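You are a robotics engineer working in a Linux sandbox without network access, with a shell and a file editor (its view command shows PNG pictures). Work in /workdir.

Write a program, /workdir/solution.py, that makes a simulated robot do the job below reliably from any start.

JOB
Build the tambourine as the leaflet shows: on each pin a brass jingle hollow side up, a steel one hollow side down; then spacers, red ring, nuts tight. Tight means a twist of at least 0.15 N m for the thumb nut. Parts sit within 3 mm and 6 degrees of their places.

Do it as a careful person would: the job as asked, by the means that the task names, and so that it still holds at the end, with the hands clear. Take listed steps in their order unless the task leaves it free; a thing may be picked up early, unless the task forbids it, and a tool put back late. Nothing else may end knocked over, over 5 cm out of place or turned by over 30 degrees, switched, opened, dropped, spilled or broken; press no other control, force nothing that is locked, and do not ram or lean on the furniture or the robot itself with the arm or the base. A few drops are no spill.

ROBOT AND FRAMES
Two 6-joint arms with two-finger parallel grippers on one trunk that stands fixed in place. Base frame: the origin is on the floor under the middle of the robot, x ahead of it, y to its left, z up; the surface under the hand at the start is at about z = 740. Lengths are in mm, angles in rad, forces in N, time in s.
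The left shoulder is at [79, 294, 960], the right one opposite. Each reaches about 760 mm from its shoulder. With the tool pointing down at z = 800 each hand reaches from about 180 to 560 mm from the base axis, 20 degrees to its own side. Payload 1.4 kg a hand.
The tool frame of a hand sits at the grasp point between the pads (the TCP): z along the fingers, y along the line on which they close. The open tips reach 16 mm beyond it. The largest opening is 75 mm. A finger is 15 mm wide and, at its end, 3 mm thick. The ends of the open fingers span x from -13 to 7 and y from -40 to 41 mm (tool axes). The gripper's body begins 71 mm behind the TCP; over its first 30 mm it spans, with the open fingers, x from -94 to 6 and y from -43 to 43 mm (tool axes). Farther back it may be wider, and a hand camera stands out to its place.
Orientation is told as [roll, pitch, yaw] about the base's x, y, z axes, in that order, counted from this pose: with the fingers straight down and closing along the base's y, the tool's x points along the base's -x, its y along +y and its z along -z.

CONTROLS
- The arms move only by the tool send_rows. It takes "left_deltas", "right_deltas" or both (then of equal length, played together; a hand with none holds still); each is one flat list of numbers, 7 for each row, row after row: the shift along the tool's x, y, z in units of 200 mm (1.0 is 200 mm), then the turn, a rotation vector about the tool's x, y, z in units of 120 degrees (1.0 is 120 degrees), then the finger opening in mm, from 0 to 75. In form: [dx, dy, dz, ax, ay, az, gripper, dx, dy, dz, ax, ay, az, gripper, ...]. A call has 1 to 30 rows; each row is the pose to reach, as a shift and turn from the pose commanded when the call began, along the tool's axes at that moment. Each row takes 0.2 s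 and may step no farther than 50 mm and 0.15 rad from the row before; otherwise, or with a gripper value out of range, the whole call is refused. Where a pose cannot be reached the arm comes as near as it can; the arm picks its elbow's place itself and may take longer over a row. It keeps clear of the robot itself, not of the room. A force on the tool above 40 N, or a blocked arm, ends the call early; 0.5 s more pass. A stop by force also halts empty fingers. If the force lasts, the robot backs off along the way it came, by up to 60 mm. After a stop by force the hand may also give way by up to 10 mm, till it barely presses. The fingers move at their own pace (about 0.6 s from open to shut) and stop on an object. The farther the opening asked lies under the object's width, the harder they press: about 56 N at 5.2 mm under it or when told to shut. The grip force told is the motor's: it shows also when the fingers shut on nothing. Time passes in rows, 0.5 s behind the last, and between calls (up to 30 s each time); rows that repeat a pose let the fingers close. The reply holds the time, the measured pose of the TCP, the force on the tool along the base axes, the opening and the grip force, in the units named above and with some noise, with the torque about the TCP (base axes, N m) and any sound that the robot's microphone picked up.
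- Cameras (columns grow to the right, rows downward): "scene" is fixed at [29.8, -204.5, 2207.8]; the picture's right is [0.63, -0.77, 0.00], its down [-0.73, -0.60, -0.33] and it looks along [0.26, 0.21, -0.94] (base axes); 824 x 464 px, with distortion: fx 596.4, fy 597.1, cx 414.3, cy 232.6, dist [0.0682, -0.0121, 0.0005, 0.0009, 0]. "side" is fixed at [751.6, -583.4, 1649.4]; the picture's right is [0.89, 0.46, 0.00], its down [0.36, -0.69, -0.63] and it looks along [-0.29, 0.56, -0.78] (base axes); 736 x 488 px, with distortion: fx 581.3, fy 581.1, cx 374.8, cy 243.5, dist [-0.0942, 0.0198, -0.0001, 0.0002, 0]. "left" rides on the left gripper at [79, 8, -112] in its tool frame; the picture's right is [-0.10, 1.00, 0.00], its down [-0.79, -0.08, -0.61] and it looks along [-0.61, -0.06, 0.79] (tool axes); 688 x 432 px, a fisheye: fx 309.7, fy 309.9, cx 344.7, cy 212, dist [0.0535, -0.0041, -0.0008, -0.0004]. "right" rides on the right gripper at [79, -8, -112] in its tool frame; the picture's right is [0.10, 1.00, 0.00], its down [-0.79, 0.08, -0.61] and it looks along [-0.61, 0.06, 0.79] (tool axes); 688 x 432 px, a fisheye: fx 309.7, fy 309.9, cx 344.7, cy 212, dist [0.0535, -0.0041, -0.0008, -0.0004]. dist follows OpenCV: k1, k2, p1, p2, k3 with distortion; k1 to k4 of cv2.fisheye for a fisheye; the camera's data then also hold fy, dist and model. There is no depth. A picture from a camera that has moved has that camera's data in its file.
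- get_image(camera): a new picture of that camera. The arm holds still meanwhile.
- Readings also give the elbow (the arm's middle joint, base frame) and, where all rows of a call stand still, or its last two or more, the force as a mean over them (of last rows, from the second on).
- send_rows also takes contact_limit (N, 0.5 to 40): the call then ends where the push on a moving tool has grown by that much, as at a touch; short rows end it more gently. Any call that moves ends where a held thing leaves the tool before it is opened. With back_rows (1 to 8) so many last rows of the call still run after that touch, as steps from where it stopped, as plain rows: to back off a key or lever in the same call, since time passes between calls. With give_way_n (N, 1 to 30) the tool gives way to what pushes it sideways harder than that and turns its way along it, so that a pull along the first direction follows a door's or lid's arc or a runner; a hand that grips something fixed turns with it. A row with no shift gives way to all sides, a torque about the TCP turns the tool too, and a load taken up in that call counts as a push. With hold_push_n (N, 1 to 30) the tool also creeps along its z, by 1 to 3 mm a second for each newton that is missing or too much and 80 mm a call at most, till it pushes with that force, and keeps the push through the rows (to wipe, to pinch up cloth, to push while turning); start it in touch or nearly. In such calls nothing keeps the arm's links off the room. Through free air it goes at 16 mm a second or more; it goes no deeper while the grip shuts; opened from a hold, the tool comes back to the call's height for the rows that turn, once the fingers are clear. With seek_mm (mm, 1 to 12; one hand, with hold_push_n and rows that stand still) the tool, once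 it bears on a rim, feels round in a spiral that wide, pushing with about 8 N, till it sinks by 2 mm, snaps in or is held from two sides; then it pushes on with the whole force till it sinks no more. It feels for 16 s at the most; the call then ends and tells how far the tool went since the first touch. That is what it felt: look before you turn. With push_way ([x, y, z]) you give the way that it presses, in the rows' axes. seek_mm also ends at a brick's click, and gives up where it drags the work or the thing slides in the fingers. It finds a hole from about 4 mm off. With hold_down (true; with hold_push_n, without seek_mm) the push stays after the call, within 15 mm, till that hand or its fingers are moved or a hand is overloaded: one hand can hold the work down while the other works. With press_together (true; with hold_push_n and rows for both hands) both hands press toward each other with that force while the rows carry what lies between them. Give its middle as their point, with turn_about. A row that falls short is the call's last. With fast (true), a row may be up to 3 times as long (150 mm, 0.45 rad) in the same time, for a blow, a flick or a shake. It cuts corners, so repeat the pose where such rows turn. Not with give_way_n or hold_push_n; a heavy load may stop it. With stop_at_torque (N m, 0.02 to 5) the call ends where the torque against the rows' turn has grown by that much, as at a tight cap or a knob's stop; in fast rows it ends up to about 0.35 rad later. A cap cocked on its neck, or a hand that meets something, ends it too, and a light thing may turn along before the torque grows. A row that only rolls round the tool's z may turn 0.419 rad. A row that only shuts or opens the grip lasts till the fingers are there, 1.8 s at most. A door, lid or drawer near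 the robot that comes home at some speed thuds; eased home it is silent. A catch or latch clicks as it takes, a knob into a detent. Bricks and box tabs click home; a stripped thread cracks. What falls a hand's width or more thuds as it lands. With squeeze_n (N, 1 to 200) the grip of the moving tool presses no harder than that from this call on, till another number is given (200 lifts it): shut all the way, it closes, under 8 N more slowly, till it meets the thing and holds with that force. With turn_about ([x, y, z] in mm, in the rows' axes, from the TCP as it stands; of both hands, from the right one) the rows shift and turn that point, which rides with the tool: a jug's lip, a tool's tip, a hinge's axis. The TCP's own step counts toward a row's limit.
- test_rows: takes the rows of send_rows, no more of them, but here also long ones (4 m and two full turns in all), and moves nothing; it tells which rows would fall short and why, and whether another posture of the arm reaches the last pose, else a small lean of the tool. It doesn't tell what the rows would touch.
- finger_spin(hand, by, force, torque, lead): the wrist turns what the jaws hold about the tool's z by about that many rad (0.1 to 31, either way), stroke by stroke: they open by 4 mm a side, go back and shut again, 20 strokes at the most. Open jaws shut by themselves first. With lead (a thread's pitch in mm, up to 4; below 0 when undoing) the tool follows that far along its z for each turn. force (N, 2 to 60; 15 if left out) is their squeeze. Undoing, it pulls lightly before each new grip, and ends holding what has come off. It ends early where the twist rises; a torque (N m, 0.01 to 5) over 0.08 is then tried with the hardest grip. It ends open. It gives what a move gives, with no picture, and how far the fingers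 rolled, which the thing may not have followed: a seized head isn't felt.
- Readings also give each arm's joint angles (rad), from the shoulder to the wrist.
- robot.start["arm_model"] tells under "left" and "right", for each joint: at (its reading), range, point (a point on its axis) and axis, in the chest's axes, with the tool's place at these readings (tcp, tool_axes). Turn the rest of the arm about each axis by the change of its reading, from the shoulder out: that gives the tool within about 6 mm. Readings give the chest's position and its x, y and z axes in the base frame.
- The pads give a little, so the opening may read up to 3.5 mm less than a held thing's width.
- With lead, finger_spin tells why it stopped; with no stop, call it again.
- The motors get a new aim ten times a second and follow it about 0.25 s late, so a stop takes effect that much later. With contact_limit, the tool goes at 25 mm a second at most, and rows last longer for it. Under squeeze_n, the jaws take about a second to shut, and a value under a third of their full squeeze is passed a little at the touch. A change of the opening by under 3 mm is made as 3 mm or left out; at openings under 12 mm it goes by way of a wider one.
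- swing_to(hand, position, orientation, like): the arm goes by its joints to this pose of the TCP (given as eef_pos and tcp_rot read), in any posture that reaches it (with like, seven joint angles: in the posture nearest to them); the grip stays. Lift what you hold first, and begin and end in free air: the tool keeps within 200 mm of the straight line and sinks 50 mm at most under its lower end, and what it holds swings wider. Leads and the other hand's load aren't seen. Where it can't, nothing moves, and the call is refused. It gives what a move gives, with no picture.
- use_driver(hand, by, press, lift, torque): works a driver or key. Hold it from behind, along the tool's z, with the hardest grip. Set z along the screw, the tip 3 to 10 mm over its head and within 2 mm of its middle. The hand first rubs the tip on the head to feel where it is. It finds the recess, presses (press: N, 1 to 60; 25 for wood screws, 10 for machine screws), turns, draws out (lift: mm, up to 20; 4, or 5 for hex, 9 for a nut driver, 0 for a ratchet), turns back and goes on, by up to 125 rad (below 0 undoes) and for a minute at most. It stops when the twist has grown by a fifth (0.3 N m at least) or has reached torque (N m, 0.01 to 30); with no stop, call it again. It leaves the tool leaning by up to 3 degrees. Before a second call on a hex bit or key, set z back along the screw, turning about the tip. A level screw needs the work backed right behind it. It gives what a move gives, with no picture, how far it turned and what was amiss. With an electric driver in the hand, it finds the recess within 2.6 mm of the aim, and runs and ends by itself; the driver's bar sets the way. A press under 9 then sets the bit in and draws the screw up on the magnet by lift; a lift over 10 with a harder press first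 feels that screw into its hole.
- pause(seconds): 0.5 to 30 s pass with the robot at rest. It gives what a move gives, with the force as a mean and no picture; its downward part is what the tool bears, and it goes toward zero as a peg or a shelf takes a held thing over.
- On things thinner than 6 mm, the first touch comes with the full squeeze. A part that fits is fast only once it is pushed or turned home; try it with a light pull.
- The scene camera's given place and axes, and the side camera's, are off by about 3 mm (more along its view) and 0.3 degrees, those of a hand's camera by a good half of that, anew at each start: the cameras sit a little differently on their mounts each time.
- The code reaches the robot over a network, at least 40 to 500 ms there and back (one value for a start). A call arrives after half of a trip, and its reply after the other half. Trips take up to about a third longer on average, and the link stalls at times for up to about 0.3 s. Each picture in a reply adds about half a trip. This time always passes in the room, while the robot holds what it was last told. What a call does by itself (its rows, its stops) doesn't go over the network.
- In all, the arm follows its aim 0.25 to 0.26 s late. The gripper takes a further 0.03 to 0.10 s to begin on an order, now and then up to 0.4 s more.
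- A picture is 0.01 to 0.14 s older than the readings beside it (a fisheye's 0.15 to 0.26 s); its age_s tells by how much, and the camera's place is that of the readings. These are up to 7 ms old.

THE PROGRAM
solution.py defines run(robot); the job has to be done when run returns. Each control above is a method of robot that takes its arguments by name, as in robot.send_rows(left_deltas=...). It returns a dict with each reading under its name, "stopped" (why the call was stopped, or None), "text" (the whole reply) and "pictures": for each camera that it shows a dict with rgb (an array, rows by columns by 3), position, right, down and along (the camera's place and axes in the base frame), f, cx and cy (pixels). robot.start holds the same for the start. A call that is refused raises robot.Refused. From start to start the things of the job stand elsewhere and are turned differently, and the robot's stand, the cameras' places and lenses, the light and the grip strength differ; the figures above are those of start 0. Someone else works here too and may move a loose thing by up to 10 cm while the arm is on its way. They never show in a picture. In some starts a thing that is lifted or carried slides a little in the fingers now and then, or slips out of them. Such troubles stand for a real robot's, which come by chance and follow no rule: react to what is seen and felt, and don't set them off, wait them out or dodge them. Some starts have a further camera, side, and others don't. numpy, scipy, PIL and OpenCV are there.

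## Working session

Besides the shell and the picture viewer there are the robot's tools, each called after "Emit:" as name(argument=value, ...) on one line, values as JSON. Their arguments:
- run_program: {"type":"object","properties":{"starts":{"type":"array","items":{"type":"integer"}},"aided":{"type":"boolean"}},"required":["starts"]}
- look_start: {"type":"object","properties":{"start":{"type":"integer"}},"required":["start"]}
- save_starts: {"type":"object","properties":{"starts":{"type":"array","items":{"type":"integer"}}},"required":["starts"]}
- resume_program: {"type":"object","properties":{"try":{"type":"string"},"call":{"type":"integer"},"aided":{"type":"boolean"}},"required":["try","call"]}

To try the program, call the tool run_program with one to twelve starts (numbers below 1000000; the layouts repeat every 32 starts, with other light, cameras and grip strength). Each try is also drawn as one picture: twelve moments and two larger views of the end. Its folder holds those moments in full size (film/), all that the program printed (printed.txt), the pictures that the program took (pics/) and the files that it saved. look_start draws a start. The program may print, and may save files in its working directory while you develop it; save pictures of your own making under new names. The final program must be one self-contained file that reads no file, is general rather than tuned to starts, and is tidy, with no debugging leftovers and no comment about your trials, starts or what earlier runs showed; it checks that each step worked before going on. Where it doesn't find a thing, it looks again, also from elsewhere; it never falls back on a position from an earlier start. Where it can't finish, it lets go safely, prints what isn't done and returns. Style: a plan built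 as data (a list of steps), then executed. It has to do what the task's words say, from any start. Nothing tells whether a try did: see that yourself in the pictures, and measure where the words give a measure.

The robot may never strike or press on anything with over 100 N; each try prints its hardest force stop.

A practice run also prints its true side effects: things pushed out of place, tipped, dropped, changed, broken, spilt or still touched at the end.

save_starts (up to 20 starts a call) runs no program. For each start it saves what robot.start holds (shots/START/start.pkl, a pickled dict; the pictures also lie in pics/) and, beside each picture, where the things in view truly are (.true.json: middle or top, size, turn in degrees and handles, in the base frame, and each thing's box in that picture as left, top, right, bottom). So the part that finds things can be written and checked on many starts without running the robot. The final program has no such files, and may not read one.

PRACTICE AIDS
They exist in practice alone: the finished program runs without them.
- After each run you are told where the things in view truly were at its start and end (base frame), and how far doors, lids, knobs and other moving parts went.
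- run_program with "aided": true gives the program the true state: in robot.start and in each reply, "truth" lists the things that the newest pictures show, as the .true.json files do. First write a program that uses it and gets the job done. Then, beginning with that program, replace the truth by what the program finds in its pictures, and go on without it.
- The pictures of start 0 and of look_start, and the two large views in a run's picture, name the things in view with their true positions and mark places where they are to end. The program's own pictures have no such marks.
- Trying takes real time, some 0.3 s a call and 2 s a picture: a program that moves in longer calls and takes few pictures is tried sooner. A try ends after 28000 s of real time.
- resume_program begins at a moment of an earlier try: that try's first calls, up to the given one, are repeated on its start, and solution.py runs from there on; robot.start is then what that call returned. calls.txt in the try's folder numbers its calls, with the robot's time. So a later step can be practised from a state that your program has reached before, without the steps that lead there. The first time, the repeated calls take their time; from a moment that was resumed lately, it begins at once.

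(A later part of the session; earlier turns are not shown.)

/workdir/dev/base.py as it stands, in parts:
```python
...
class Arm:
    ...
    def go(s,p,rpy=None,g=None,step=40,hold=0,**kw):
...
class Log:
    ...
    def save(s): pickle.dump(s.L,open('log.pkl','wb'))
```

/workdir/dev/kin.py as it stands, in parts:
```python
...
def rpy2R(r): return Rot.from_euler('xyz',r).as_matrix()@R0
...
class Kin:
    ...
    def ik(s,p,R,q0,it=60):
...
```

```bash
cd /workdir; sed -n 18,56p runs/004_start1/printed.txt | cut -c1-170; grep -E "dither|pause" runs/004_start2/printed.txt | cut -c1-170
```

```text
chest position: [0.0, 0.1, 960.1]
chest axes: [[1.0, 0.0001, 0.0], [-0.0001, 1.0, 0.0], [0.0, 0.0, 1.0]]
[0.6 0.5 1.8 0.2 1.6 0. ] 0.0003363993297489199
stair cmd [ 5.  5. -5.  5.  5.  5.] q [ 5.1 -7.1 -8.9 14.3 -3.8  9.1] dp [-1.2  3.5  4.9] F [0.  0.3 0.5] 2.0
stair cmd [ 10.  10. -10.  10.  10.  10.] q [ 8.1 -7.1 -8.9 14.3 -3.8  9.1] dp [-2.   4.3  4.9] F [-0.2 -0.6  1.5] 2.8
stair cmd [ 15.  15. -15.  15.  15.  15.] q [10.1 -7.1 -8.9 14.3  3.2  9.1] dp [-1.9  4.1  4.8] F [-0.8 -0.7  0.7] 3.5
stair cmd [ 20.  20. -20.  20.  20.  20.] q [13.1 -2.1 -8.9 14.3  6.2 11.1] dp [-2.9  4.8  2.8] F [-0.9 -0.8  1.1] 4.3
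stair cmd [ 25.  25. -25.  25.  25.  25.] q [ 19.1   6.9 -10.9  16.3   9.2  18.1] dp [-4.7  6.  -1. ] F [-1.4 -1.2  0.1] 5.1
stair cmd [ 30.  30. -30.  30.  30.  30.] q [ 24.1   6.9 -10.9  16.3  20.2  19.1] dp [-5.4  7.1 -1.1] F [-2.4 -1.8 -0.2] 5.9
stair cmd [ 35.  35. -35.  35.  35.  35.] q [ 27.1  14.9 -12.9  16.3  22.2  25.1] dp [-6.4  8.  -4.3] F [-1.8 -2.  -1. ] 6.9
stair cmd [ 40.  40. -40.  40.  40.  40.] q [ 33.1  14.9 -14.9  18.3  23.2  28.1] dp [-7.3 10.6 -3.7] F [-2.5 -1.5 -0.1] 7.7
stair cmd [ 42.  42. -42.  42.  42.  42.] q [ 34.1  21.9 -29.9  30.3  25.2  30.1] dp [-6.3 11.2 -3.6] F [-1.9 -1.7  1.3] 8.5
stair cmd [ 44.  44. -44.  44.  44.  44.] q [ 36.1  21.9 -29.9  32.3  25.2  32.1] dp [-7.  12.  -3.4] F [-1.9 -0.8  0.1] 9.3
stair cmd [ 46.  46. -46.  46.  46.  46.] q [ 38.1  21.9 -29.9  32.3  27.2  33.1] dp [-7.7 12.7 -3.3] F [-1.6 -2.   0.4] 10.1
stair cmd [ 40.  40. -40.  40.  40.  40.] q [ 38.1  21.9 -29.9  33.3  27.2  33.1] dp [-7.7 12.  -3.7] F [-2.6 -1.9 -0.6] 11.0
stair cmd [ 30.  30. -30.  30.  30.  30.] q [ 33.1  21.9 -29.9  33.3  25.2  33.1] dp [-6.4 10.4 -3.8] F [-1.6 -0.3 -0.1] 11.8
stair cmd [ 20.  20. -20.  20.  20.  20.] q [ 26.1  21.9 -29.9  33.3  25.2  30.1] dp [-4.7  7.5 -3.8] F [0.4 0.5 0.3] 12.6
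stair cmd [ 15.  15. -15.  15.  15.  15.] q [ 19.1  21.9 -28.9  33.3  22.2  23.1] dp [-2.9  4.7 -3.6] F [0.6 1.7 0.6] 13.4
stair cmd [ 10.  10. -10.  10.  10.  10.] q [ 15.1  21.9 -22.9  28.3  20.2  21.1] dp [-3.   3.7 -4.8] F [1.8 0.8 0.4] 14.2
stair cmd [ 5.  5. -5.  5.  5.  5.] q [ 10.1  21.9 -22.9  26.3  18.2  18.1] dp [-1.8  2.1 -4.5] F [ 2.4  1.1 -0.6] 14.9
stair cmd [0. 0. 0. 0. 0. 0.] q [  3.1  20.9 -10.9  16.3   8.2   4.1] dp [-2.1 -1.3 -7.6] F [ 2.2  1.5 -0.3] 15.9
stair cmd [-5. -5.  5. -5. -5. -5.] q [ -0.9  20.9 -10.9  16.3   6.2   4.1] dp [-1.1 -2.6 -7.3] F [2.  1.4 0.8] 16.7
stair cmd [-10. -10.  10. -10. -10. -10.] q [-3.9 16.9 -3.9  9.3  1.2  2.1] dp [-1.1 -3.  -7.1] F [ 1.2  1.7 -0.4] 17.5
stair cmd [-12. -12.  12. -12. -12. -12.] q [-7.9 16.9 -3.9  9.3 -0.8 -1.9] dp [-0.4 -3.8 -7. ] F [ 1.9  1.3 -1.2] 18.3
stair cmd [-14. -14.  14. -14. -14. -14.] q [-7.9 14.9 -3.9  9.3 -0.8 -1.9] dp [-0.1 -3.7 -6. ] F [ 3.   1.6 -0.8] 19.1
stair cmd [-16. -16.  16. -16. -16. -16.] q [-10.9  11.9  -0.9   4.3  -7.8  -2.9] dp [ 0.5 -4.7 -5.7] F [ 2.1  1.8 -0.5] 19.9
pause [ 0.6 -5.4 -5.6]
dither cmd [0. 0. 0. 0. 0. 0.] q [-0.9  9.9 -3.9  7.3 -0.8 -1.9] dp [-0.6 -1.  -4. ] F [ 2.3  1.  -0.5] 28.7
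dither cmd [0. 0. 0. 0. 0. 0.] q [-0.9  4.9  5.1  2.3 -2.8 -2.9] dp [-2.2 -1.5 -3.9] F [-0.8  0.4 -1. ] 31.9
dither cmd [0. 0. 0. 0. 0. 0.] q [-0.9  4.9  1.1  2.3  1.2  0.1] dp [-1.3 -1.4 -3.2] F [ 0.  -0.4  0.5] 35.1
dither2 cmd [0. 0. 0. 0. 0. 0.] q [ 1.1  6.9 -3.9  7.3  1.2  0.1] dp [-1.3 -0.5 -2.7] F [0.7 0.4 0.5] 39.1
dither2 cmd [0. 0. 0. 0. 0. 0.] q [1.1 4.9 5.1 0.3 1.2 0.1] dp [-2.1 -0.9 -3.4] F [-0.3 -0.1  0.3] 43.1
dither2 cmd [0. 0. 0. 0. 0. 0.] q [-0.9  2.9  1.1  0.3 -0.8  0.1] dp [-0.9 -0.6 -2.2] F [ 0.1 -0.1  0.1] 47.1
j0 cmd [50.  0.  0.  0.  0.  0.] q [47.1  2.9  3.1  0.3 -0.8  0.1] dp [-13.3  17.9  -2. ] F [ 0.   0.8 -0.1] 47.9
j0 cmd [0. 0. 0. 0. 0. 0.] q [ 1.1  2.9  1.1  0.3 -0.8 -1.9] dp [-1.3  0.  -2.2] F [ 0.2 -0.2 -0.3] 48.8
j0 cmd [-50.   0.   0.   0.   0.   0.] q [-48.9   4.9   3.1   0.3  -0.8   0.1] dp [ 10.6 -19.8  -2.5] F [ 1.2 -0.5  0. ] 49.6
j0 cmd [0. 0. 0. 0. 0. 0.] q [-1.9  2.9  3.1  0.3 -0.8  0.1] dp [-0.6 -1.2 -2. ] F [0.6 0.8 0.5] 50.4
j1 cmd [ 0. 50.  0.  0.  0.  0.] q [-0.9 32.9  1.1  0.3 -0.8 -1.9] dp [ -3.9  -2.7 -15.1] F [-1.4 -0.9  0.5] 51.2
j1 cmd [0. 0. 0. 0. 0. 0.] q [-0.9 28.9  3.1  0.3 -0.8 -1.9] dp [ -3.5  -2.7 -13.4] F [1.4 0.8 0.1] 52.0
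pause [-0.3 -4.8 -4.9]
dither cmd [0. 0. 0. 0. 0. 0.] q [-1.9  7.  -0.9  2.1 -0.8  0.1] dp [-0.8 -1.2 -3.3] F [ 0.  -0.3 -0.5] 28.8
dither cmd [0. 0. 0. 0. 0. 0.] q [-0.9  3.   8.1 -4.9 -0.8 -1.9] dp [-1.7 -1.2 -3.3] F [ 0.3  0.1 -0.8] 32.0
dither cmd [0. 0. 0. 0. 0. 0.] q [-0.9  3.  -1.9  5.1 -0.8  2.1] dp [-0.9 -0.4 -1.3] F [ 0.7  0.  -0.1] 35.2
dither2 cmd [0. 0. 0. 0. 0. 0.] q [-3.9  1.   8.1  0.1 -0.8 -1.9] dp [-1.6 -2.9 -2.7] F [-0.7  0.2 -0.3] 39.2
dither2 cmd [0. 0. 0. 0. 0. 0.] q [ 1.1  5.   5.1  2.1 -0.8  0.1] dp [-2.6 -0.8 -3.6] F [ 0.4 -0.4 -0.9] 43.2
dither2 cmd [0. 0. 0. 0. 0. 0.] q [-1.9  3.   5.1  0.1  1.2  2.1] dp [-1.  -1.9 -2.8] F [-0.1  0.4 -0.1] 47.2
```

```bash
cd /workdir; cat > dev/crop.py <<'E'
import sys, cv2, numpy as np
# usage: crop.py out scale cols size file:cx:cy ...
out,sc,cols,sz=sys.argv[1],float(sys.argv[2]),int(sys.argv[3]),int(sys.argv[4])
T=[]
for a in sys.argv[5:]:
    f,x,y=a.split(':'); i=cv2.imread(f); c=cv2.getRectSubPix(i,(sz,sz),(float(x),float(y)))
    c=cv2.resize(c,None,fx=sc,fy=sc,interpolation=cv2.INTER_CUBIC)
    c=(255*(c/255.)**0.7).astype(np.uint8); T.append(c)
while len(T)%cols: T.append(T[0]*0)
cv2.imwrite(out,np.vstack([np.hstack(T[i:i+cols]) for i in range(0,len(T),cols)]))
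E
P=runs/003_start0/pics; python3 dev/crop.py dev/c1.png 4.5 3 110 $P/031_right.png:343:165 $P/034_right.png:338:148 $P/019_left.png:285:165 $P/013_left.png:250:135 $P/013_left.png:410:115 $P/025_left.png:320:245 $P/006_left.png:250:125 $P/006_left.png:410:110 $P/037_right.png:342:165
```

```text
(no output)
```

View /workdir/dev/c1.png

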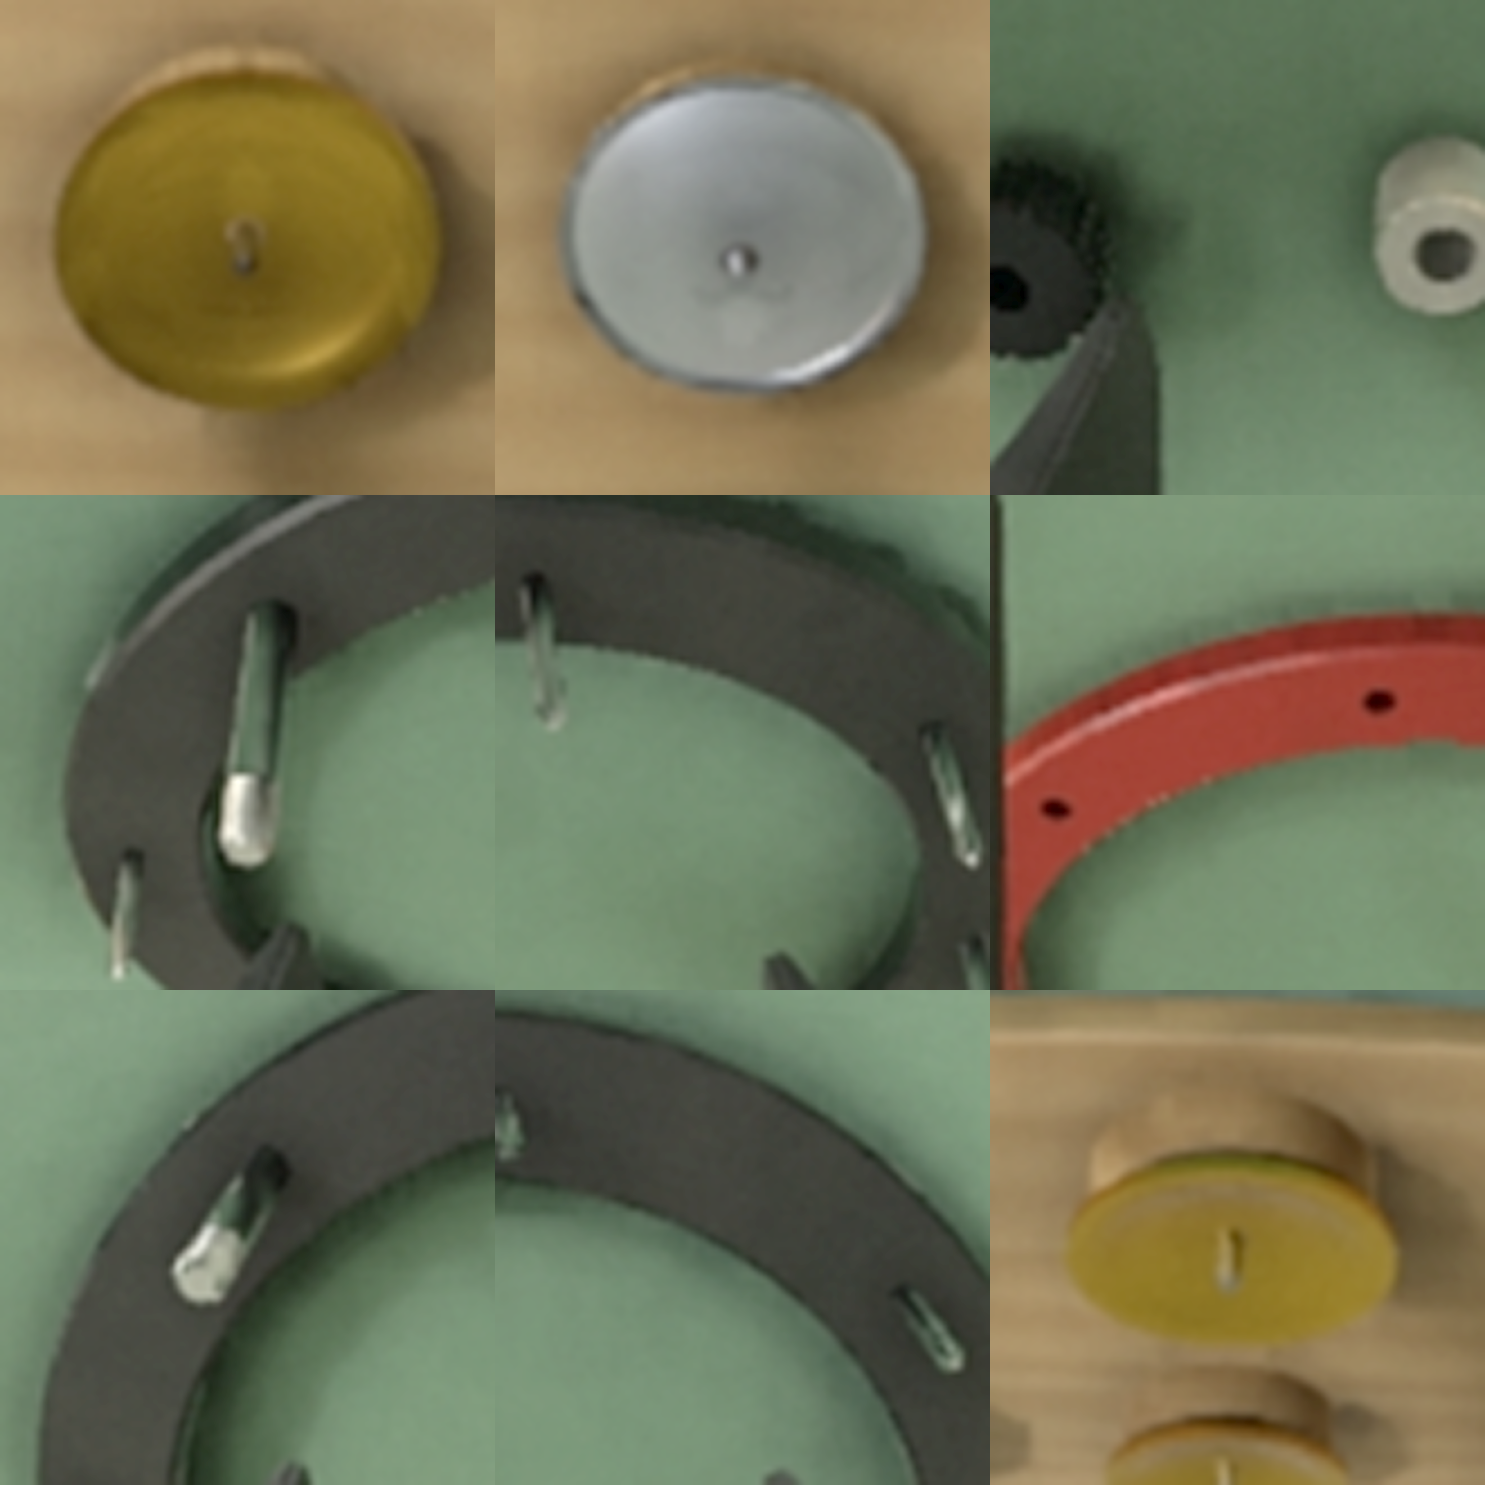

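```bash
cd /workdir; cat > dev/e3.py <<'E'
def run(robot):
    log=Log(); rng=np.random.default_rng(1)
    T=robot.start['truth']; 
    if isinstance(T,dict): T=T['things']
    ring=[t for t in T if t['name']=='pin ring'][0]['centre']
    jc=np.mean([t['centre'] for t in T if 'jingle' in t['name']],0)
    pickle.dump((T,robot.start['arm_model']),open('truth.pkl','wb'))
    arms={s:Arm(robot,s,log) for s in ('left','right')}
    for s,y in (('left',1),('right',-1)): arms[s].go([250,y*450,950],[0,0,0])
    for s,y in (('left',1),('right',-1)):
        A=arms[s]; K=Kin(robot.start['arm_model'][s]); sh=np.array([60,300*y])
        A.go([330,y*200,900],[0,0,0])
        n=0
        while n<(16 if s=='left' else 24):
            c=np.array(ring if (s=='left' or n<12) else jc)
            p=c+np.r_[rng.uniform(-130,30),rng.uniform(-80,80),0]; p[2]=rng.uniform(825,900)
            yaw=np.arctan2(p[1]-sh[1],p[0]-sh[0])+rng.uniform(-0.5,0.5); pitch=rng.uniform(-0.6,0.1)
            R=rpy2R([0,pitch,yaw])
            q,e=K.ik(p,R,np.array(A.r[s+'_joint angles'])[J])
            if e>0.1 or q[2]<0.6 or q[3]>1.45: continue
            A.go(p,[0,pitch,yaw],hold=1); n+=1
            r=robot.get_image(camera=s); log(r,dict(pic=s))
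        A.go([330,y*200,900],[0,0,0]); A.go([250,y*450,950],[0,0,0])
    r=robot.get_image(camera='scene'); log(r,dict(pic='scene'))
    log.save()
E
cat dev/base.py dev/kin.py dev/e3.py > solution.py
```

```text
(no output)
```

Emit:
run_program(starts=[0,8,23], aided=true)

```text
start 0: the program ran to its end; ended at 87 s after 89 calls; force stops 0; side effects: none; picture: runs/005_start0/film.png
truly, at the start (base frame, mm): pin ring middle [399.0, 110.0, 763.0], turned -120.0 degrees; top ring middle [689.0, 389.0, 745.0], turned -73.0 degrees; brass jingle middle [337.0, -103.0, 761.0], turned -88.0 degrees; steel jingle middle [493.0, -99.0, 761.0], turned -88.0 degrees; brass jingle middle [339.0, -181.0, 761.0], turned -88.0 degrees; steel jingle middle [495.0, -177.0, 761.0], turned -88.0 degrees; brass jingle middle [341.0, -259.0, 761.0], turned -88.0 degrees; steel jingle middle [497.0, -255.0, 761.0], turned -88.0 degrees; brass jingle middle [415.0, -101.0, 761.0], turned -88.0 degrees; steel jingle middle [571.0, -97.0, 761.0], turned -88.0 degrees; brass jingle middle [417.0, -179.0, 761.0], turned -88.0 degrees; steel jingle middle [573.0, -175.0, 761.0], turned -88.0 degrees; brass jingle middle [419.0, -257.0, 761.0], turned -88.0 degrees; steel jingle middle [575.0, -253.0, 761.0], turned -88.0 degrees; spacer middle [245.0, 353.0, 748.0], turned -161.0 degrees; spacer middle [564.0, 167.0, 748.0], turned -102.0 degrees
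truly, at the end (base frame, mm): pin ring middle [399.0, 110.0, 763.0], turned -120.0 degrees; top ring middle [689.0, 389.0, 745.0], turned -73.0 degrees; brass jingle middle [337.0, -103.0, 761.0], turned -88.0 degrees; steel jingle middle [493.0, -99.0, 761.0], turned -88.0 degrees; brass jingle middle [339.0, -181.0, 761.0], turned -88.0 degrees; steel jingle middle [495.0, -177.0, 761.0], turned -88.0 degrees; brass jingle middle [341.0, -259.0, 761.0], turned -88.0 degrees; steel jingle middle [497.0, -255.0, 761.0], turned -88.0 degrees; brass jingle middle [415.0, -101.0, 761.0], turned -88.0 degrees; steel jingle middle [571.0, -97.0, 761.0], turned -88.0 degrees; brass jingle middle [417.0, -179.0, 761.0], turned -88.0 degrees; steel jingle middle [573.0, -175.0, 761.0], turned -88.0 degrees; brass jingle middle [419.0, -257.0, 761.0], turned -88.0 degrees; steel jingle middle [575.0, -253.0, 761.0], turned -88.0 degrees; spacer middle [245.0, 353.0, 748.0], turned -161.0 degrees; spacer middle [564.0, 167.0, 748.0], turned -102.0 degrees
.871] got [393.7  74.1 873.1] [-0.007 -0.468  0.852] F [2.6 1.8 0.2] op 75.2 None [] 54.3
right cmd [423.4  94.3 847.1] [ 0.    -0.513  1.173] got [421.3  92.8 851.5] [-0.004 -0.509  1.159] F [-2.5 -2.3 -0.9] op 75.2 None [] 55.9
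right cmd [390.3  87.6 873.1] [ 0.    -0.333  0.746] got [391.9  87.8 881. ] [ 0.01  -0.356  0.761] F [-2.6 -3.7 -1. ] op 75.2 None [] 57.6
right cmd [349.6  32.7 862. ] [ 0.    -0.4    1.326] got [348.   31.7 853.8] [ 0.01  -0.37   1.302] F [ 1.9  2.9 -0.1] op 75.2 None [] 59.5
right cmd [ 445.7 -187.2  840.7] [ 0.    -0.588  0.69 ] got [ 447.1 -190.5  836.3] [-0.009 -0.566  0.693] F [ 1.9 -0.1 -0.3] op 75.2 None [] 61.8
right cmd [374.6 -98.2 844.7] [ 0.    -0.176  0.92 ] got [373.5 -95.4 847.3] [ 0.003 -0.196  0.934] F [-1.4 -1.9  0.2] op 75.2 None [] 63.5
right cmd [ 455.  -157.1  852.2] [ 0.    -0.581  0.608] got [ 453.1 -159.2  843.9] [-0.012 -0.546  0.618] F [ 2.3 -0.1  0.3] op 75.2 None [] 65.2
right cmd [ 397.5 -198.5  860.8] [ 0.    -0.444 -0.08 ] got [ 403.1 -196.6  856.6] [ 0.006 -0.443 -0.065] F [ 2.   0.5 -1.3] op 75.2 None [] 67.2
right cmd [ 415.9 -196.   884.4] [0.    0.003 0.39 ] got [ 417.3 -195.2  886.9] [-0.012 -0.023  0.375] F [-1.7 -0.2  0.5] op 75.2 None [] 69.1
right cmd [ 443.2 -161.7  846.6] [ 0.    -0.424  0.629] got [ 440.7 -166.8  836.8] [ 0.009 -0.388  0.608] F [2.4 0.6 0.2] op 75.2 None [] 70.8
right cmd [ 338.  -103.9  865.5] [ 0.    -0.23   0.888] got [340.8 -98.3 860.3] [ 0.009 -0.237  0.899] F [ 1.6  0.7 -0.6] op 75.2 None [] 72.5
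right cmd [ 423.9 -252.6  839. ] [-0.    -0.201  0.304] got [ 419.5 -252.9  841.6] [ 0.002 -0.202  0.318] F [-3.  -0.9  0.2] op 75.2 None [] 74.5
right cmd [ 351.4 -105.7  836.6] [ 0.    -0.499  0.598] got [ 347.2 -105.8  832.3] [ 0.009 -0.469  0.611] F [ 1.9  0.7 -0.4] op 75.2 None [] 76.3
right cmd [ 440.8 -213.8  835.1] [ 0.    -0.478 -0.231] got [ 440.  -211.6  837.6] [ 0.016 -0.492 -0.22 ] F [-2.1 -0.6  0.1] op 75.2 None [] 78.4
right cmd [ 356.7 -172.1  858.8] [0.    0.068 0.864] got [ 355.5 -174.6  860.1] [-0.012  0.056  0.843] F [-2.7 -1.9  0.5] op 75.2 None [] 81.1
right cmd [ 453.4 -150.5  888.4] [ 0.    -0.584  0.802] got [ 451.2 -152.2  879.7] [ 0.004 -0.551  0.791] F [2.  1.9 0.7] op 75.2 None [] 83.0
right cmd [ 330. -200.  900.] [0. 0. 0.] got [ 329.  -197.2  892.4] [0.008 0.009 0.036] F [-0.1  0.1 -1.3] op 75.2 None [] 85.3
right cmd [ 250. -450.  950.] [0. 0. 0.] got [ 249.7 -449.2  949. ] [-0.016 -0.014 -0.04 ] F [-1.3  1.2 -0.6] op 75.2 None [] 87.3

start 8: the program ran to its end; ended at 96 s after 89 calls; force stops 0; side effects: none; picture: runs/005_start8/film.png
truly, at the start (base frame, mm): pin ring middle [431.0, 73.0, 763.0], turned 94.0 degrees; top ring middle [616.0, 331.0, 745.0], turned -174.0 degrees; brass jingle middle [425.0, -223.0, 761.0], turned -75.0 degrees; steel jingle middle [575.0, -182.0, 761.0], turned -75.0 degrees; brass jingle middle [445.0, -298.0, 761.0], turned -75.0 degrees; steel jingle middle [596.0, -257.0, 761.0], turned -75.0 degrees; brass jingle middle [466.0, -373.0, 761.0], turned -75.0 degrees; steel jingle middle [616.0, -332.0, 761.0], turned -75.0 degrees; brass jingle middle [500.0, -202.0, 761.0], turned -75.0 degrees; steel jingle middle [651.0, -161.0, 761.0], turned -75.0 degrees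; brass jingle middle [521.0, -277.0, 761.0], turned -75.0 degrees; steel jingle middle [671.0, -236.0, 761.0], turned -75.0 degrees; brass jingle middle [541.0, -353.0, 761.0], turned -75.0 degrees; steel jingle middle [692.0, -312.0, 761.0], turned -75.0 degrees; spacer middle [476.0, 409.0, 748.0], turned 72.0 degrees; spacer middle [394.0, 515.0, 748.0], turned -122.0 degrees
truly, at the end (base frame, mm): pin ring middle [431.0, 73.0, 763.0], turned 94.0 degrees; top ring middle [616.0, 331.0, 745.0], turned -174.0 degrees; brass jingle middle [425.0, -223.0, 761.0], turned -75.0 degrees; steel jingle middle [575.0, -182.0, 761.0], turned -75.0 degrees; brass jingle middle [445.0, -298.0, 761.0], turned -75.0 degrees; steel jingle middle [596.0, -257.0, 761.0], turned -75.0 degrees; brass jingle middle [466.0, -373.0, 761.0], turned -75.0 degrees; steel jingle middle [616.0, -332.0, 761.0], turned -75.0 degrees; brass jingle middle [500.0, -202.0, 761.0], turned -75.0 degrees; steel jingle middle [651.0, -161.0, 761.0], turned -75.0 degrees; brass jingle middle [521.0, -277.0, 761.0], turned -75.0 degrees; steel jingle middle [671.0, -236.0, 761.0], turned -75.0 degrees; brass jingle middle [541.0, -353.0, 761.0], turned -75.0 degrees; steel jingle middle [692.0, -312.0, 761.0], turned -75.0 degrees; spacer middle [476.0, 409.0, 748.0], turned 72.0 degrees; spacer middle [394.0, 515.0, 748.0], turned -122.0 degrees
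17.4  32.  864.6] [-0.007 -0.442  0.756] F [ 0.5  0.5 -0.6] op 75.1 None [] 59.9
right cmd [455.4  57.3 847.1] [ 0.    -0.513  1.082] got [450.7  55.6 851.2] [-0.006 -0.512  1.066] F [-2.9 -1.5 -0.6] op 75.1 None [] 61.6
right cmd [422.3  50.6 873.1] [ 0.    -0.333  0.65 ] got [425.7  50.9 881.2] [ 0.011 -0.358  0.665] F [-3.3 -2.3  0.1] op 75.1 None [] 63.5
right cmd [381.6  -4.3 862. ] [ 0.    -0.4    1.215] got [377.5  -4.  852.4] [ 0.003 -0.365  1.197] F [ 0.8  2.1 -1.2] op 75.1 None [] 65.6
right cmd [ 548.  -276.3  840.7] [ 0.    -0.588  0.453] got [ 540.9 -279.8  842.7] [-0.014 -0.579  0.462] F [-2.7  0.8  0. ] op 75.1 None [] 68.4
right cmd [ 476.8 -187.3  844.7] [ 0.    -0.176  0.613] got [ 478.7 -184.2  849.1] [ 0.002 -0.202  0.632] F [-3.4 -1.  -1.1] op 75.1 None [] 70.3
right cmd [ 557.2 -246.3  852.2] [-0.    -0.581  0.368] got [ 552.1 -248.   841.8] [-0.01  -0.545  0.383] F [2.4 0.7 0.7] op 75.1 None [] 72.2
right cmd [ 499.7 -287.7  860.8] [ 0.    -0.444 -0.344] got [ 504.8 -282.4  854.3] [ 0.01  -0.443 -0.319] F [ 2.  -0.3 -0.8] op 75.1 None [] 74.5
right cmd [ 545.4 -250.9  846.6] [-0.    -0.424  0.384] got [ 547.4 -255.8  852.9] [-0.009 -0.441  0.358] F [-4.  -0.4 -0.1] op 75.1 None [] 76.8
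right cmd [ 440.3 -193.1  865.5] [ 0.    -0.23   0.548] got [ 443.  -191.7  859.3] [ 0.012 -0.234  0.548] F [ 2.4  0.5 -0.6] op 75.1 None [] 78.7
right cmd [ 526.1 -341.7  839. ] [ 0.    -0.201  0.085] got [ 525.6 -341.2  843.7] [ 0.004 -0.22   0.101] F [-3.   1.  -0.8] op 75.1 None [] 80.8
right cmd [ 453.6 -194.8  836.6] [-0.    -0.499  0.271] got [ 450.  -194.8  830.1] [ 0.007 -0.466  0.283] F [2.7 0.1 0.4] op 75.1 None [] 82.9
right cmd [ 543.  -303.   835.1] [ 0.    -0.478 -0.46 ] got [ 543.9 -299.4  840.9] [ 0.019 -0.489 -0.445] F [-3.5  0.4 -0.2] op 75.1 None [] 85.2
right cmd [ 458.9 -261.3  858.8] [0.    0.068 0.554] got [ 460.6 -264.3  863.1] [-0.014  0.054  0.532] F [-3.5 -1.1 -0.6] op 75.1 None [] 88.1
right cmd [ 555.7 -239.7  888.4] [-0.    -0.584  0.56 ] got [ 553.7 -240.2  874.7] [ 0.004 -0.541  0.557] F [3.5 0.2 0.4] op 75.1 None [] 90.2
right cmd [ 447.1 -289.5  832. ] [-0.    -0.418  0.127] got [ 444.3 -286.4  826.1] [ 0.016 -0.387  0.147] F [ 2.   1.1 -1. ] op 75.1 None [] 92.1
right cmd [ 330. -200.  900.] [0. 0. 0.] got [ 330.9 -201.6  890.6] [0.002 0.    0.028] F [ 0.1 -0.1 -0.8] op 75.1 None [] 94.0
right cmd [ 250. -450.  950.] [0. 0. 0.] got [ 249.1 -452.3  948.9] [-0.021 -0.009 -0.035] F [-1.7  0.1 -1.3] op 75.1 None [] 96.1

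start 23: the program ran to its end; ended at 114 s after 89 calls; force stops 0; side effects: none; picture: runs/005_start23/film.png
truly, at the start (base frame, mm): pin ring middle [442.0, -28.0, 763.0], turned 103.0 degrees; top ring middle [617.0, 248.0, 745.0], turned -91.0 degrees; brass jingle middle [394.0, -208.0, 761.0], turned -90.0 degrees; steel jingle middle [550.0, -208.0, 761.0], turned -90.0 degrees; brass jingle middle [394.0, -286.0, 761.0], turned -90.0 degrees; steel jingle middle [550.0, -286.0, 761.0], turned -90.0 degrees; brass jingle middle [394.0, -364.0, 761.0], turned -90.0 degrees; steel jingle middle [550.0, -364.0, 761.0], turned -90.0 degrees; brass jingle middle [472.0, -208.0, 761.0], turned -90.0 degrees; steel jingle middle [628.0, -208.0, 761.0], turned -90.0 degrees; brass jingle middle [472.0, -286.0, 761.0], turned -90.0 degrees; steel jingle middle [628.0, -286.0, 761.0], turned -90.0 degrees; brass jingle middle [472.0, -364.0, 761.0], turned -90.0 degrees; steel jingle middle [628.0, -364.0, 761.0], turned -90.0 degrees; spacer middle [421.0, 191.0, 748.0], turned 90.0 degrees; spacer middle [466.0, 151.0, 748.0], turned -151.0 degrees
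truly, at the end (base frame, mm): pin ring middle [442.0, -28.0, 763.0], turned 103.0 degrees; top ring middle [617.0, 248.0, 745.0], turned -91.0 degrees; brass jingle middle [394.0, -208.0, 761.0], turned -90.0 degrees; steel jingle middle [550.0, -208.0, 761.0], turned -90.0 degrees; brass jingle middle [394.0, -286.0, 761.0], turned -90.0 degrees; steel jingle middle [550.0, -286.0, 761.0], turned -90.0 degrees; brass jingle middle [394.0, -364.0, 761.0], turned -90.0 degrees; steel jingle middle [550.0, -364.0, 761.0], turned -90.0 degrees; brass jingle middle [472.0, -208.0, 761.0], turned -90.0 degrees; steel jingle middle [628.0, -208.0, 761.0], turned -90.0 degrees; brass jingle middle [472.0, -286.0, 761.0], turned -90.0 degrees; steel jingle middle [628.0, -286.0, 761.0], turned -90.0 degrees; brass jingle middle [472.0, -364.0, 761.0], turned -90.0 degrees; steel jingle middle [628.0, -364.0, 761.0], turned -90.0 degrees; spacer middle [421.0, 191.0, 748.0], turned 90.0 degrees; spacer middle [466.0, 151.0, 748.0], turned -151.0 degrees
45.  883.8] [0.    0.12  0.423] F [ 0.2  0.9 -1.2] op 75.0 None [] 71.9
right cmd [433.3 -50.4 873.1] [ 0.    -0.333  0.47 ] got [427.7 -48.8 864.7] [ 0.005 -0.297  0.464] F [2.8 2.2 0.3] op 75.0 None [] 74.2
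right cmd [ 392.6 -105.3  862. ] [-0.    -0.4    1.001] got [ 391.9 -105.7  855.9] [ 0.009 -0.372  0.983] F [ 1.8  1.  -0.5] op 75.0 None [] 76.5
right cmd [431.7 -37.2 840.7] [ 0.    -0.588  1.02 ] got [427.2 -44.6 840.5] [-0.006 -0.567  1.024] F [-1.6 -1.1  1.3] op 75.0 None [] 78.5
right cmd [ 429.6 -206.2  844.7] [ 0.    -0.176  0.598] got [ 430.3 -204.5  848.2] [ 0.007 -0.195  0.611] F [-2.7 -0.8  0.5] op 75.0 None [] 81.1
right cmd [ 510.  -265.1  852.2] [-0.    -0.581  0.338] got [ 507.7 -268.1  844.5] [-0.009 -0.549  0.351] F [ 2.7 -0.8  0.4] op 75.0 None [] 83.3
right cmd [ 452.5 -306.5  860.8] [ 0.    -0.444 -0.389] got [ 458.1 -302.1  856.8] [ 0.008 -0.441 -0.366] F [2.7 0.8 0.4] op 75.0 None [] 86.0
right cmd [ 470.9 -304.   884.4] [0.    0.003 0.096] got [ 471.5 -303.9  889. ] [-0.012 -0.018  0.085] F [-4.3 -0.2 -0.7] op 75.0 None [] 88.4
right cmd [ 498.2 -269.7  846.6] [ 0.    -0.424  0.352] got [ 494.2 -272.9  837.7] [ 0.005 -0.384  0.332] F [ 3.3 -0.5 -0.1] op 75.0 None [] 90.7
right cmd [ 393.  -211.9  865.5] [ 0.    -0.23   0.532] got [ 395.9 -209.4  861.2] [ 0.009 -0.232  0.539] F [1.3 0.3 0.2] op 75.0 None [] 93.0
right cmd [ 478.9 -360.6  839. ] [-0.    -0.201  0.031] got [ 479.2 -360.1  842.8] [ 0.004 -0.218  0.042] F [-3.1  0.2 -0.2] op 75.0 None [] 95.5
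right cmd [ 406.4 -213.7  836.6] [ 0.    -0.499  0.255] got [ 404.1 -211.8  831.8] [ 0.007 -0.475  0.272] F [ 1.5  1.4 -0.7] op 75.0 None [] 97.9
right cmd [ 495.8 -321.8  835.1] [ 0.    -0.478 -0.504] got [ 495.9 -318.9  840. ] [ 0.016 -0.489 -0.489] F [-2.5  0.   0.3] op 75.0 None [] 100.6
right cmd [ 411.7 -280.1  858.8] [0.    0.068 0.514] got [ 410.2 -282.3  862.2] [-0.012  0.061  0.496] F [-3.1 -0.4  0.1] op 75.0 None [] 104.0
right cmd [ 508.4 -258.5  888.4] [ 0.    -0.584  0.531] got [ 506.  -258.9  879.7] [ 0.005 -0.552  0.526] F [ 1.8  1.2 -0.6] op 75.0 None [] 106.4
right cmd [ 399.9 -308.4  832. ] [ 0.    -0.418  0.075] got [ 397.3 -305.2  827.4] [ 0.009 -0.395  0.096] F [2.5 0.5 0.2] op 75.0 None [] 108.7
right cmd [ 330. -200.  900.] [0. 0. 0.] got [ 332.9 -199.4  899.8] [ 0.007 -0.03   0.021] F [-1.1 -1.6 -0.9] op 75.0 None [] 110.9
right cmd [ 250. -450.  950.] [0. 0. 0.] got [ 248.8 -448.4  947.9] [-0.014  0.    -0.035] F [-0.9  1.  -1.3] op 75.0 None [] 113.1
```

```bash
cd /workdir; ls runs; python3 - <<'E'
import pickle,glob
for f in sorted(glob.glob('runs/005*/log.pkl')):
    L=pickle.load(open(f,'rb'))
    r=[r for r in L if 'pic' in r['extra']][0]
    print(r.keys(), {k:v for k,v in r['pictures']['left'].items() if k!='rgb'}, r['truth'] if isinstance(r['truth'],dict) else r['truth'][:1])
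E
```

```text
003_start0
004_start1
004_start2
005_start0
005_start23
005_start8
dict_keys(['stopped', 'text', 'taken', 'truth', 'pictures', 'extra']) {'position': array([235.8, 182.9, 910.9]), 'right': array([0.0333, 0.9987, 0.0377]), 'down': array([ 0.5262, -0.0495,  0.8489]), 'along': array([ 0.8497, -0.0085, -0.5271]), 'f': 309.7, 'cx': 344.7, 'cy': 212.0, 'fy': 309.9, 'dist': array([ 0.0535, -0.0041, -0.0008, -0.0004]), 'model': 'fisheye', 'age_s': 0.211} [{'name': 'pin ring', 'centre': [399.0, 110.0, 763.0], 'size': [198.0, 195.0, 47.0], 'yaw': -120.0, 'tilt': 0, 'foot_top_z': [740.0, 787.0]}]
dict_keys(['stopped', 'text', 'taken', 'truth', 'pictures', 'extra']) {'position': array([278.7,  79.3, 913.3]), 'right': array([0.3008, 0.9532, 0.0303]), 'down': array([ 0.4884, -0.1812,  0.8536]), 'along': array([ 0.8192, -0.242 , -0.5201]), 'f': 309.7, 'cx': 344.7, 'cy': 212.0, 'fy': 309.9, 'dist': array([ 0.0535, -0.0041, -0.0008, -0.0004]), 'model': 'fisheye', 'age_s': 0.193} [{'name': 'pin ring', 'centre': [442.0, -28.0, 763.0], 'size': [198.0, 195.0, 47.0], 'yaw': 103.0, 'tilt': 0, 'foot_top_z': [740.0, 787.0]}]
dict_keys(['stopped', 'text', 'taken', 'truth', 'pictures', 'extra']) {'position': array([267.3, 151.7, 916.4]), 'right': array([0.0967, 0.9948, 0.0308]), 'down': array([ 0.5022, -0.0755,  0.8615]), 'along': array([ 0.8594, -0.0678, -0.5068]), 'f': 309.7, 'cx': 344.7, 'cy': 212.0, 'fy': 309.9, 'dist': array([ 0.0535, -0.0041, -0.0008, -0.0004]), 'model': 'fisheye', 'age_s': 0.217} [{'name': 'pin ring', 'centre': [431.0, 73.0, 763.0], 'size': [198.0, 195.0, 47.0], 'yaw': 94.0, 'tilt': 0, 'foot_top_z': [740.0, 787.0]}]
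```

```bash
cd /workdir; cat > dev/vis0.py <<'E'
import numpy as np, cv2, pickle
from scipy.spatial.transform import Rotation as Rot
from scipy.optimize import least_squares
from kin import *
class Cam:
    def __init__(s,d):
        s.rgb=d['rgb']; s.f=np.array([d['f'],d['fy']]); s.c=np.array([d['cx'],d['cy']]); s.k=np.array(d['dist']); s.fish=d['model']=='fisheye'
        s.p=np.array(d['position'],float); s.R=Rot.from_matrix(np.array([d['right'],d['down'],d['along']]).T).as_matrix()
    def pix(s,X):
        k=s.k
        if s.fish:
            r=np.hypot(X[...,0],X[...,1])+1e-9; t=np.arctan2(r,X[...,2]); t2=t*t
            m=t*(1+t2*(k[0]+t2*(k[1]+t2*(k[2]+t2*k[3]))))/r
            return X[...,:2]*m[...,None]*s.f+s.c
        x=X[...,0]/X[...,2]; y=X[...,1]/X[...,2]; r2=x*x+y*y; m=1+r2*(k[0]+r2*(k[1]+r2*k[4]))
        return np.stack([x*m+2*k[2]*x*y+k[3]*(r2+2*x*x),y*m+k[2]*(r2+2*y*y)+2*k[3]*x*y],-1)*s.f+s.c
    def proj(s,P,p=None,R=None):
        return s.pix((P-(s.p if p is None else p))@(s.R if R is None else R))
def samp(img,uv):
    uv=uv.astype(np.float32)
    return cv2.remap(img,uv[...,0],uv[...,1],cv2.INTER_LINEAR,borderMode=cv2.BORDER_CONSTANT)
def circ(r,z,a): return np.stack([r*np.cos(a),r*np.sin(a),0*a+z],-1)
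E
python3 - <<'E'
import sys; sys.path.insert(0,'dev')
from vis0 import *
ims=[]
for s in (0,8,23):
    L=pickle.load(open(f'runs/005_start{s}/log.pkl','rb')); T,_=pickle.load(open(f'runs/005_start{s}/truth.pkl','rb'))
    ring=[t for t in T if t['name']=='pin ring'][0]
    P=[r for r in L if 'pic' in r['extra']]
    for i in (1,5,18,30):
        c=Cam(list(P[i]['pictures'].values())[0]); im=c.rgb[...,::-1].copy()
        a=np.linspace(0,2*np.pi,90)
        for r in (75,98):
            for u in c.proj(circ(r,750,a)+[*ring['centre'][:2],0]): cv2.circle(im,tuple(int(x) for x in u),1,(0,0,255),-1)
        for t in T:
            if 'jingle' in t['name']: cv2.circle(im,tuple(int(x) for x in c.proj(np.array(t['centre']))),2,(0,0,255),-1)
        ims.append(im)
cv2.imwrite('dev/m1.png',cv2.resize(np.vstack([np.hstack(ims[i:i+4]) for i in (0,4,8)]),None,fx=.7,fy=.7,interpolation=cv2.INTER_AREA))
E
```

```text
(no output)
```

View /workdir/dev/m1.png

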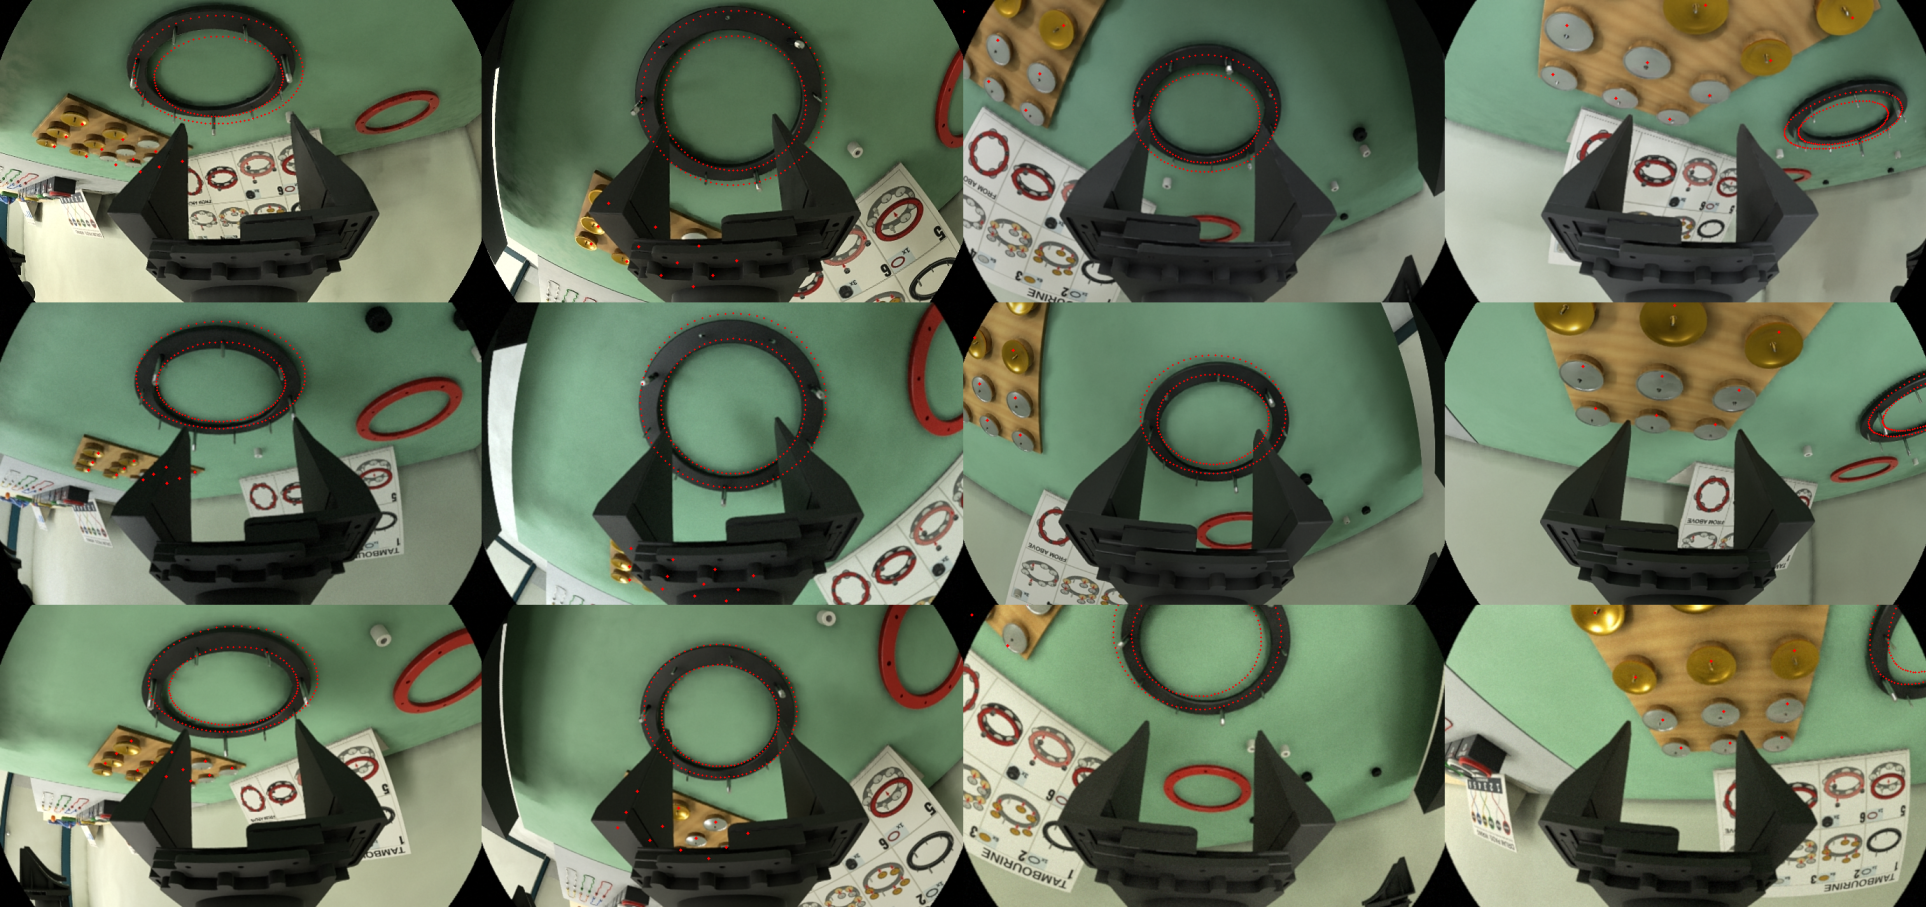

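```bash
cd /workdir; python3 - <<'E'
import cv2,numpy as np
P='runs/003_start0/pics/'
out=[]
for f in ('019_left','009_left'):
    i=cv2.imread(P+f+'.png')[150:432,130:570]
    i=(255*(i/255.)**0.55).astype(np.uint8)
    i=cv2.resize(i,None,fx=3,fy=3,interpolation=cv2.INTER_CUBIC)
    for x in range(150,570,50): cv2.putText(i,str(x),((x-130)*3,15),0,.45,(0,0,255)); cv2.line(i,((x-130)*3+1,0),((x-130)*3+1,8),(0,0,255))
    for y in range(200,432,50): cv2.putText(i,str(y),(10,(y-150)*3),0,.45,(0,0,255)); cv2.line(i,(0,(y-150)*3+1),(8,(y-150)*3+1),(0,0,255))
    out.append(i)
cv2.imwrite('dev/c1.png',np.vstack(out))
E
```

```text
(no output)
```

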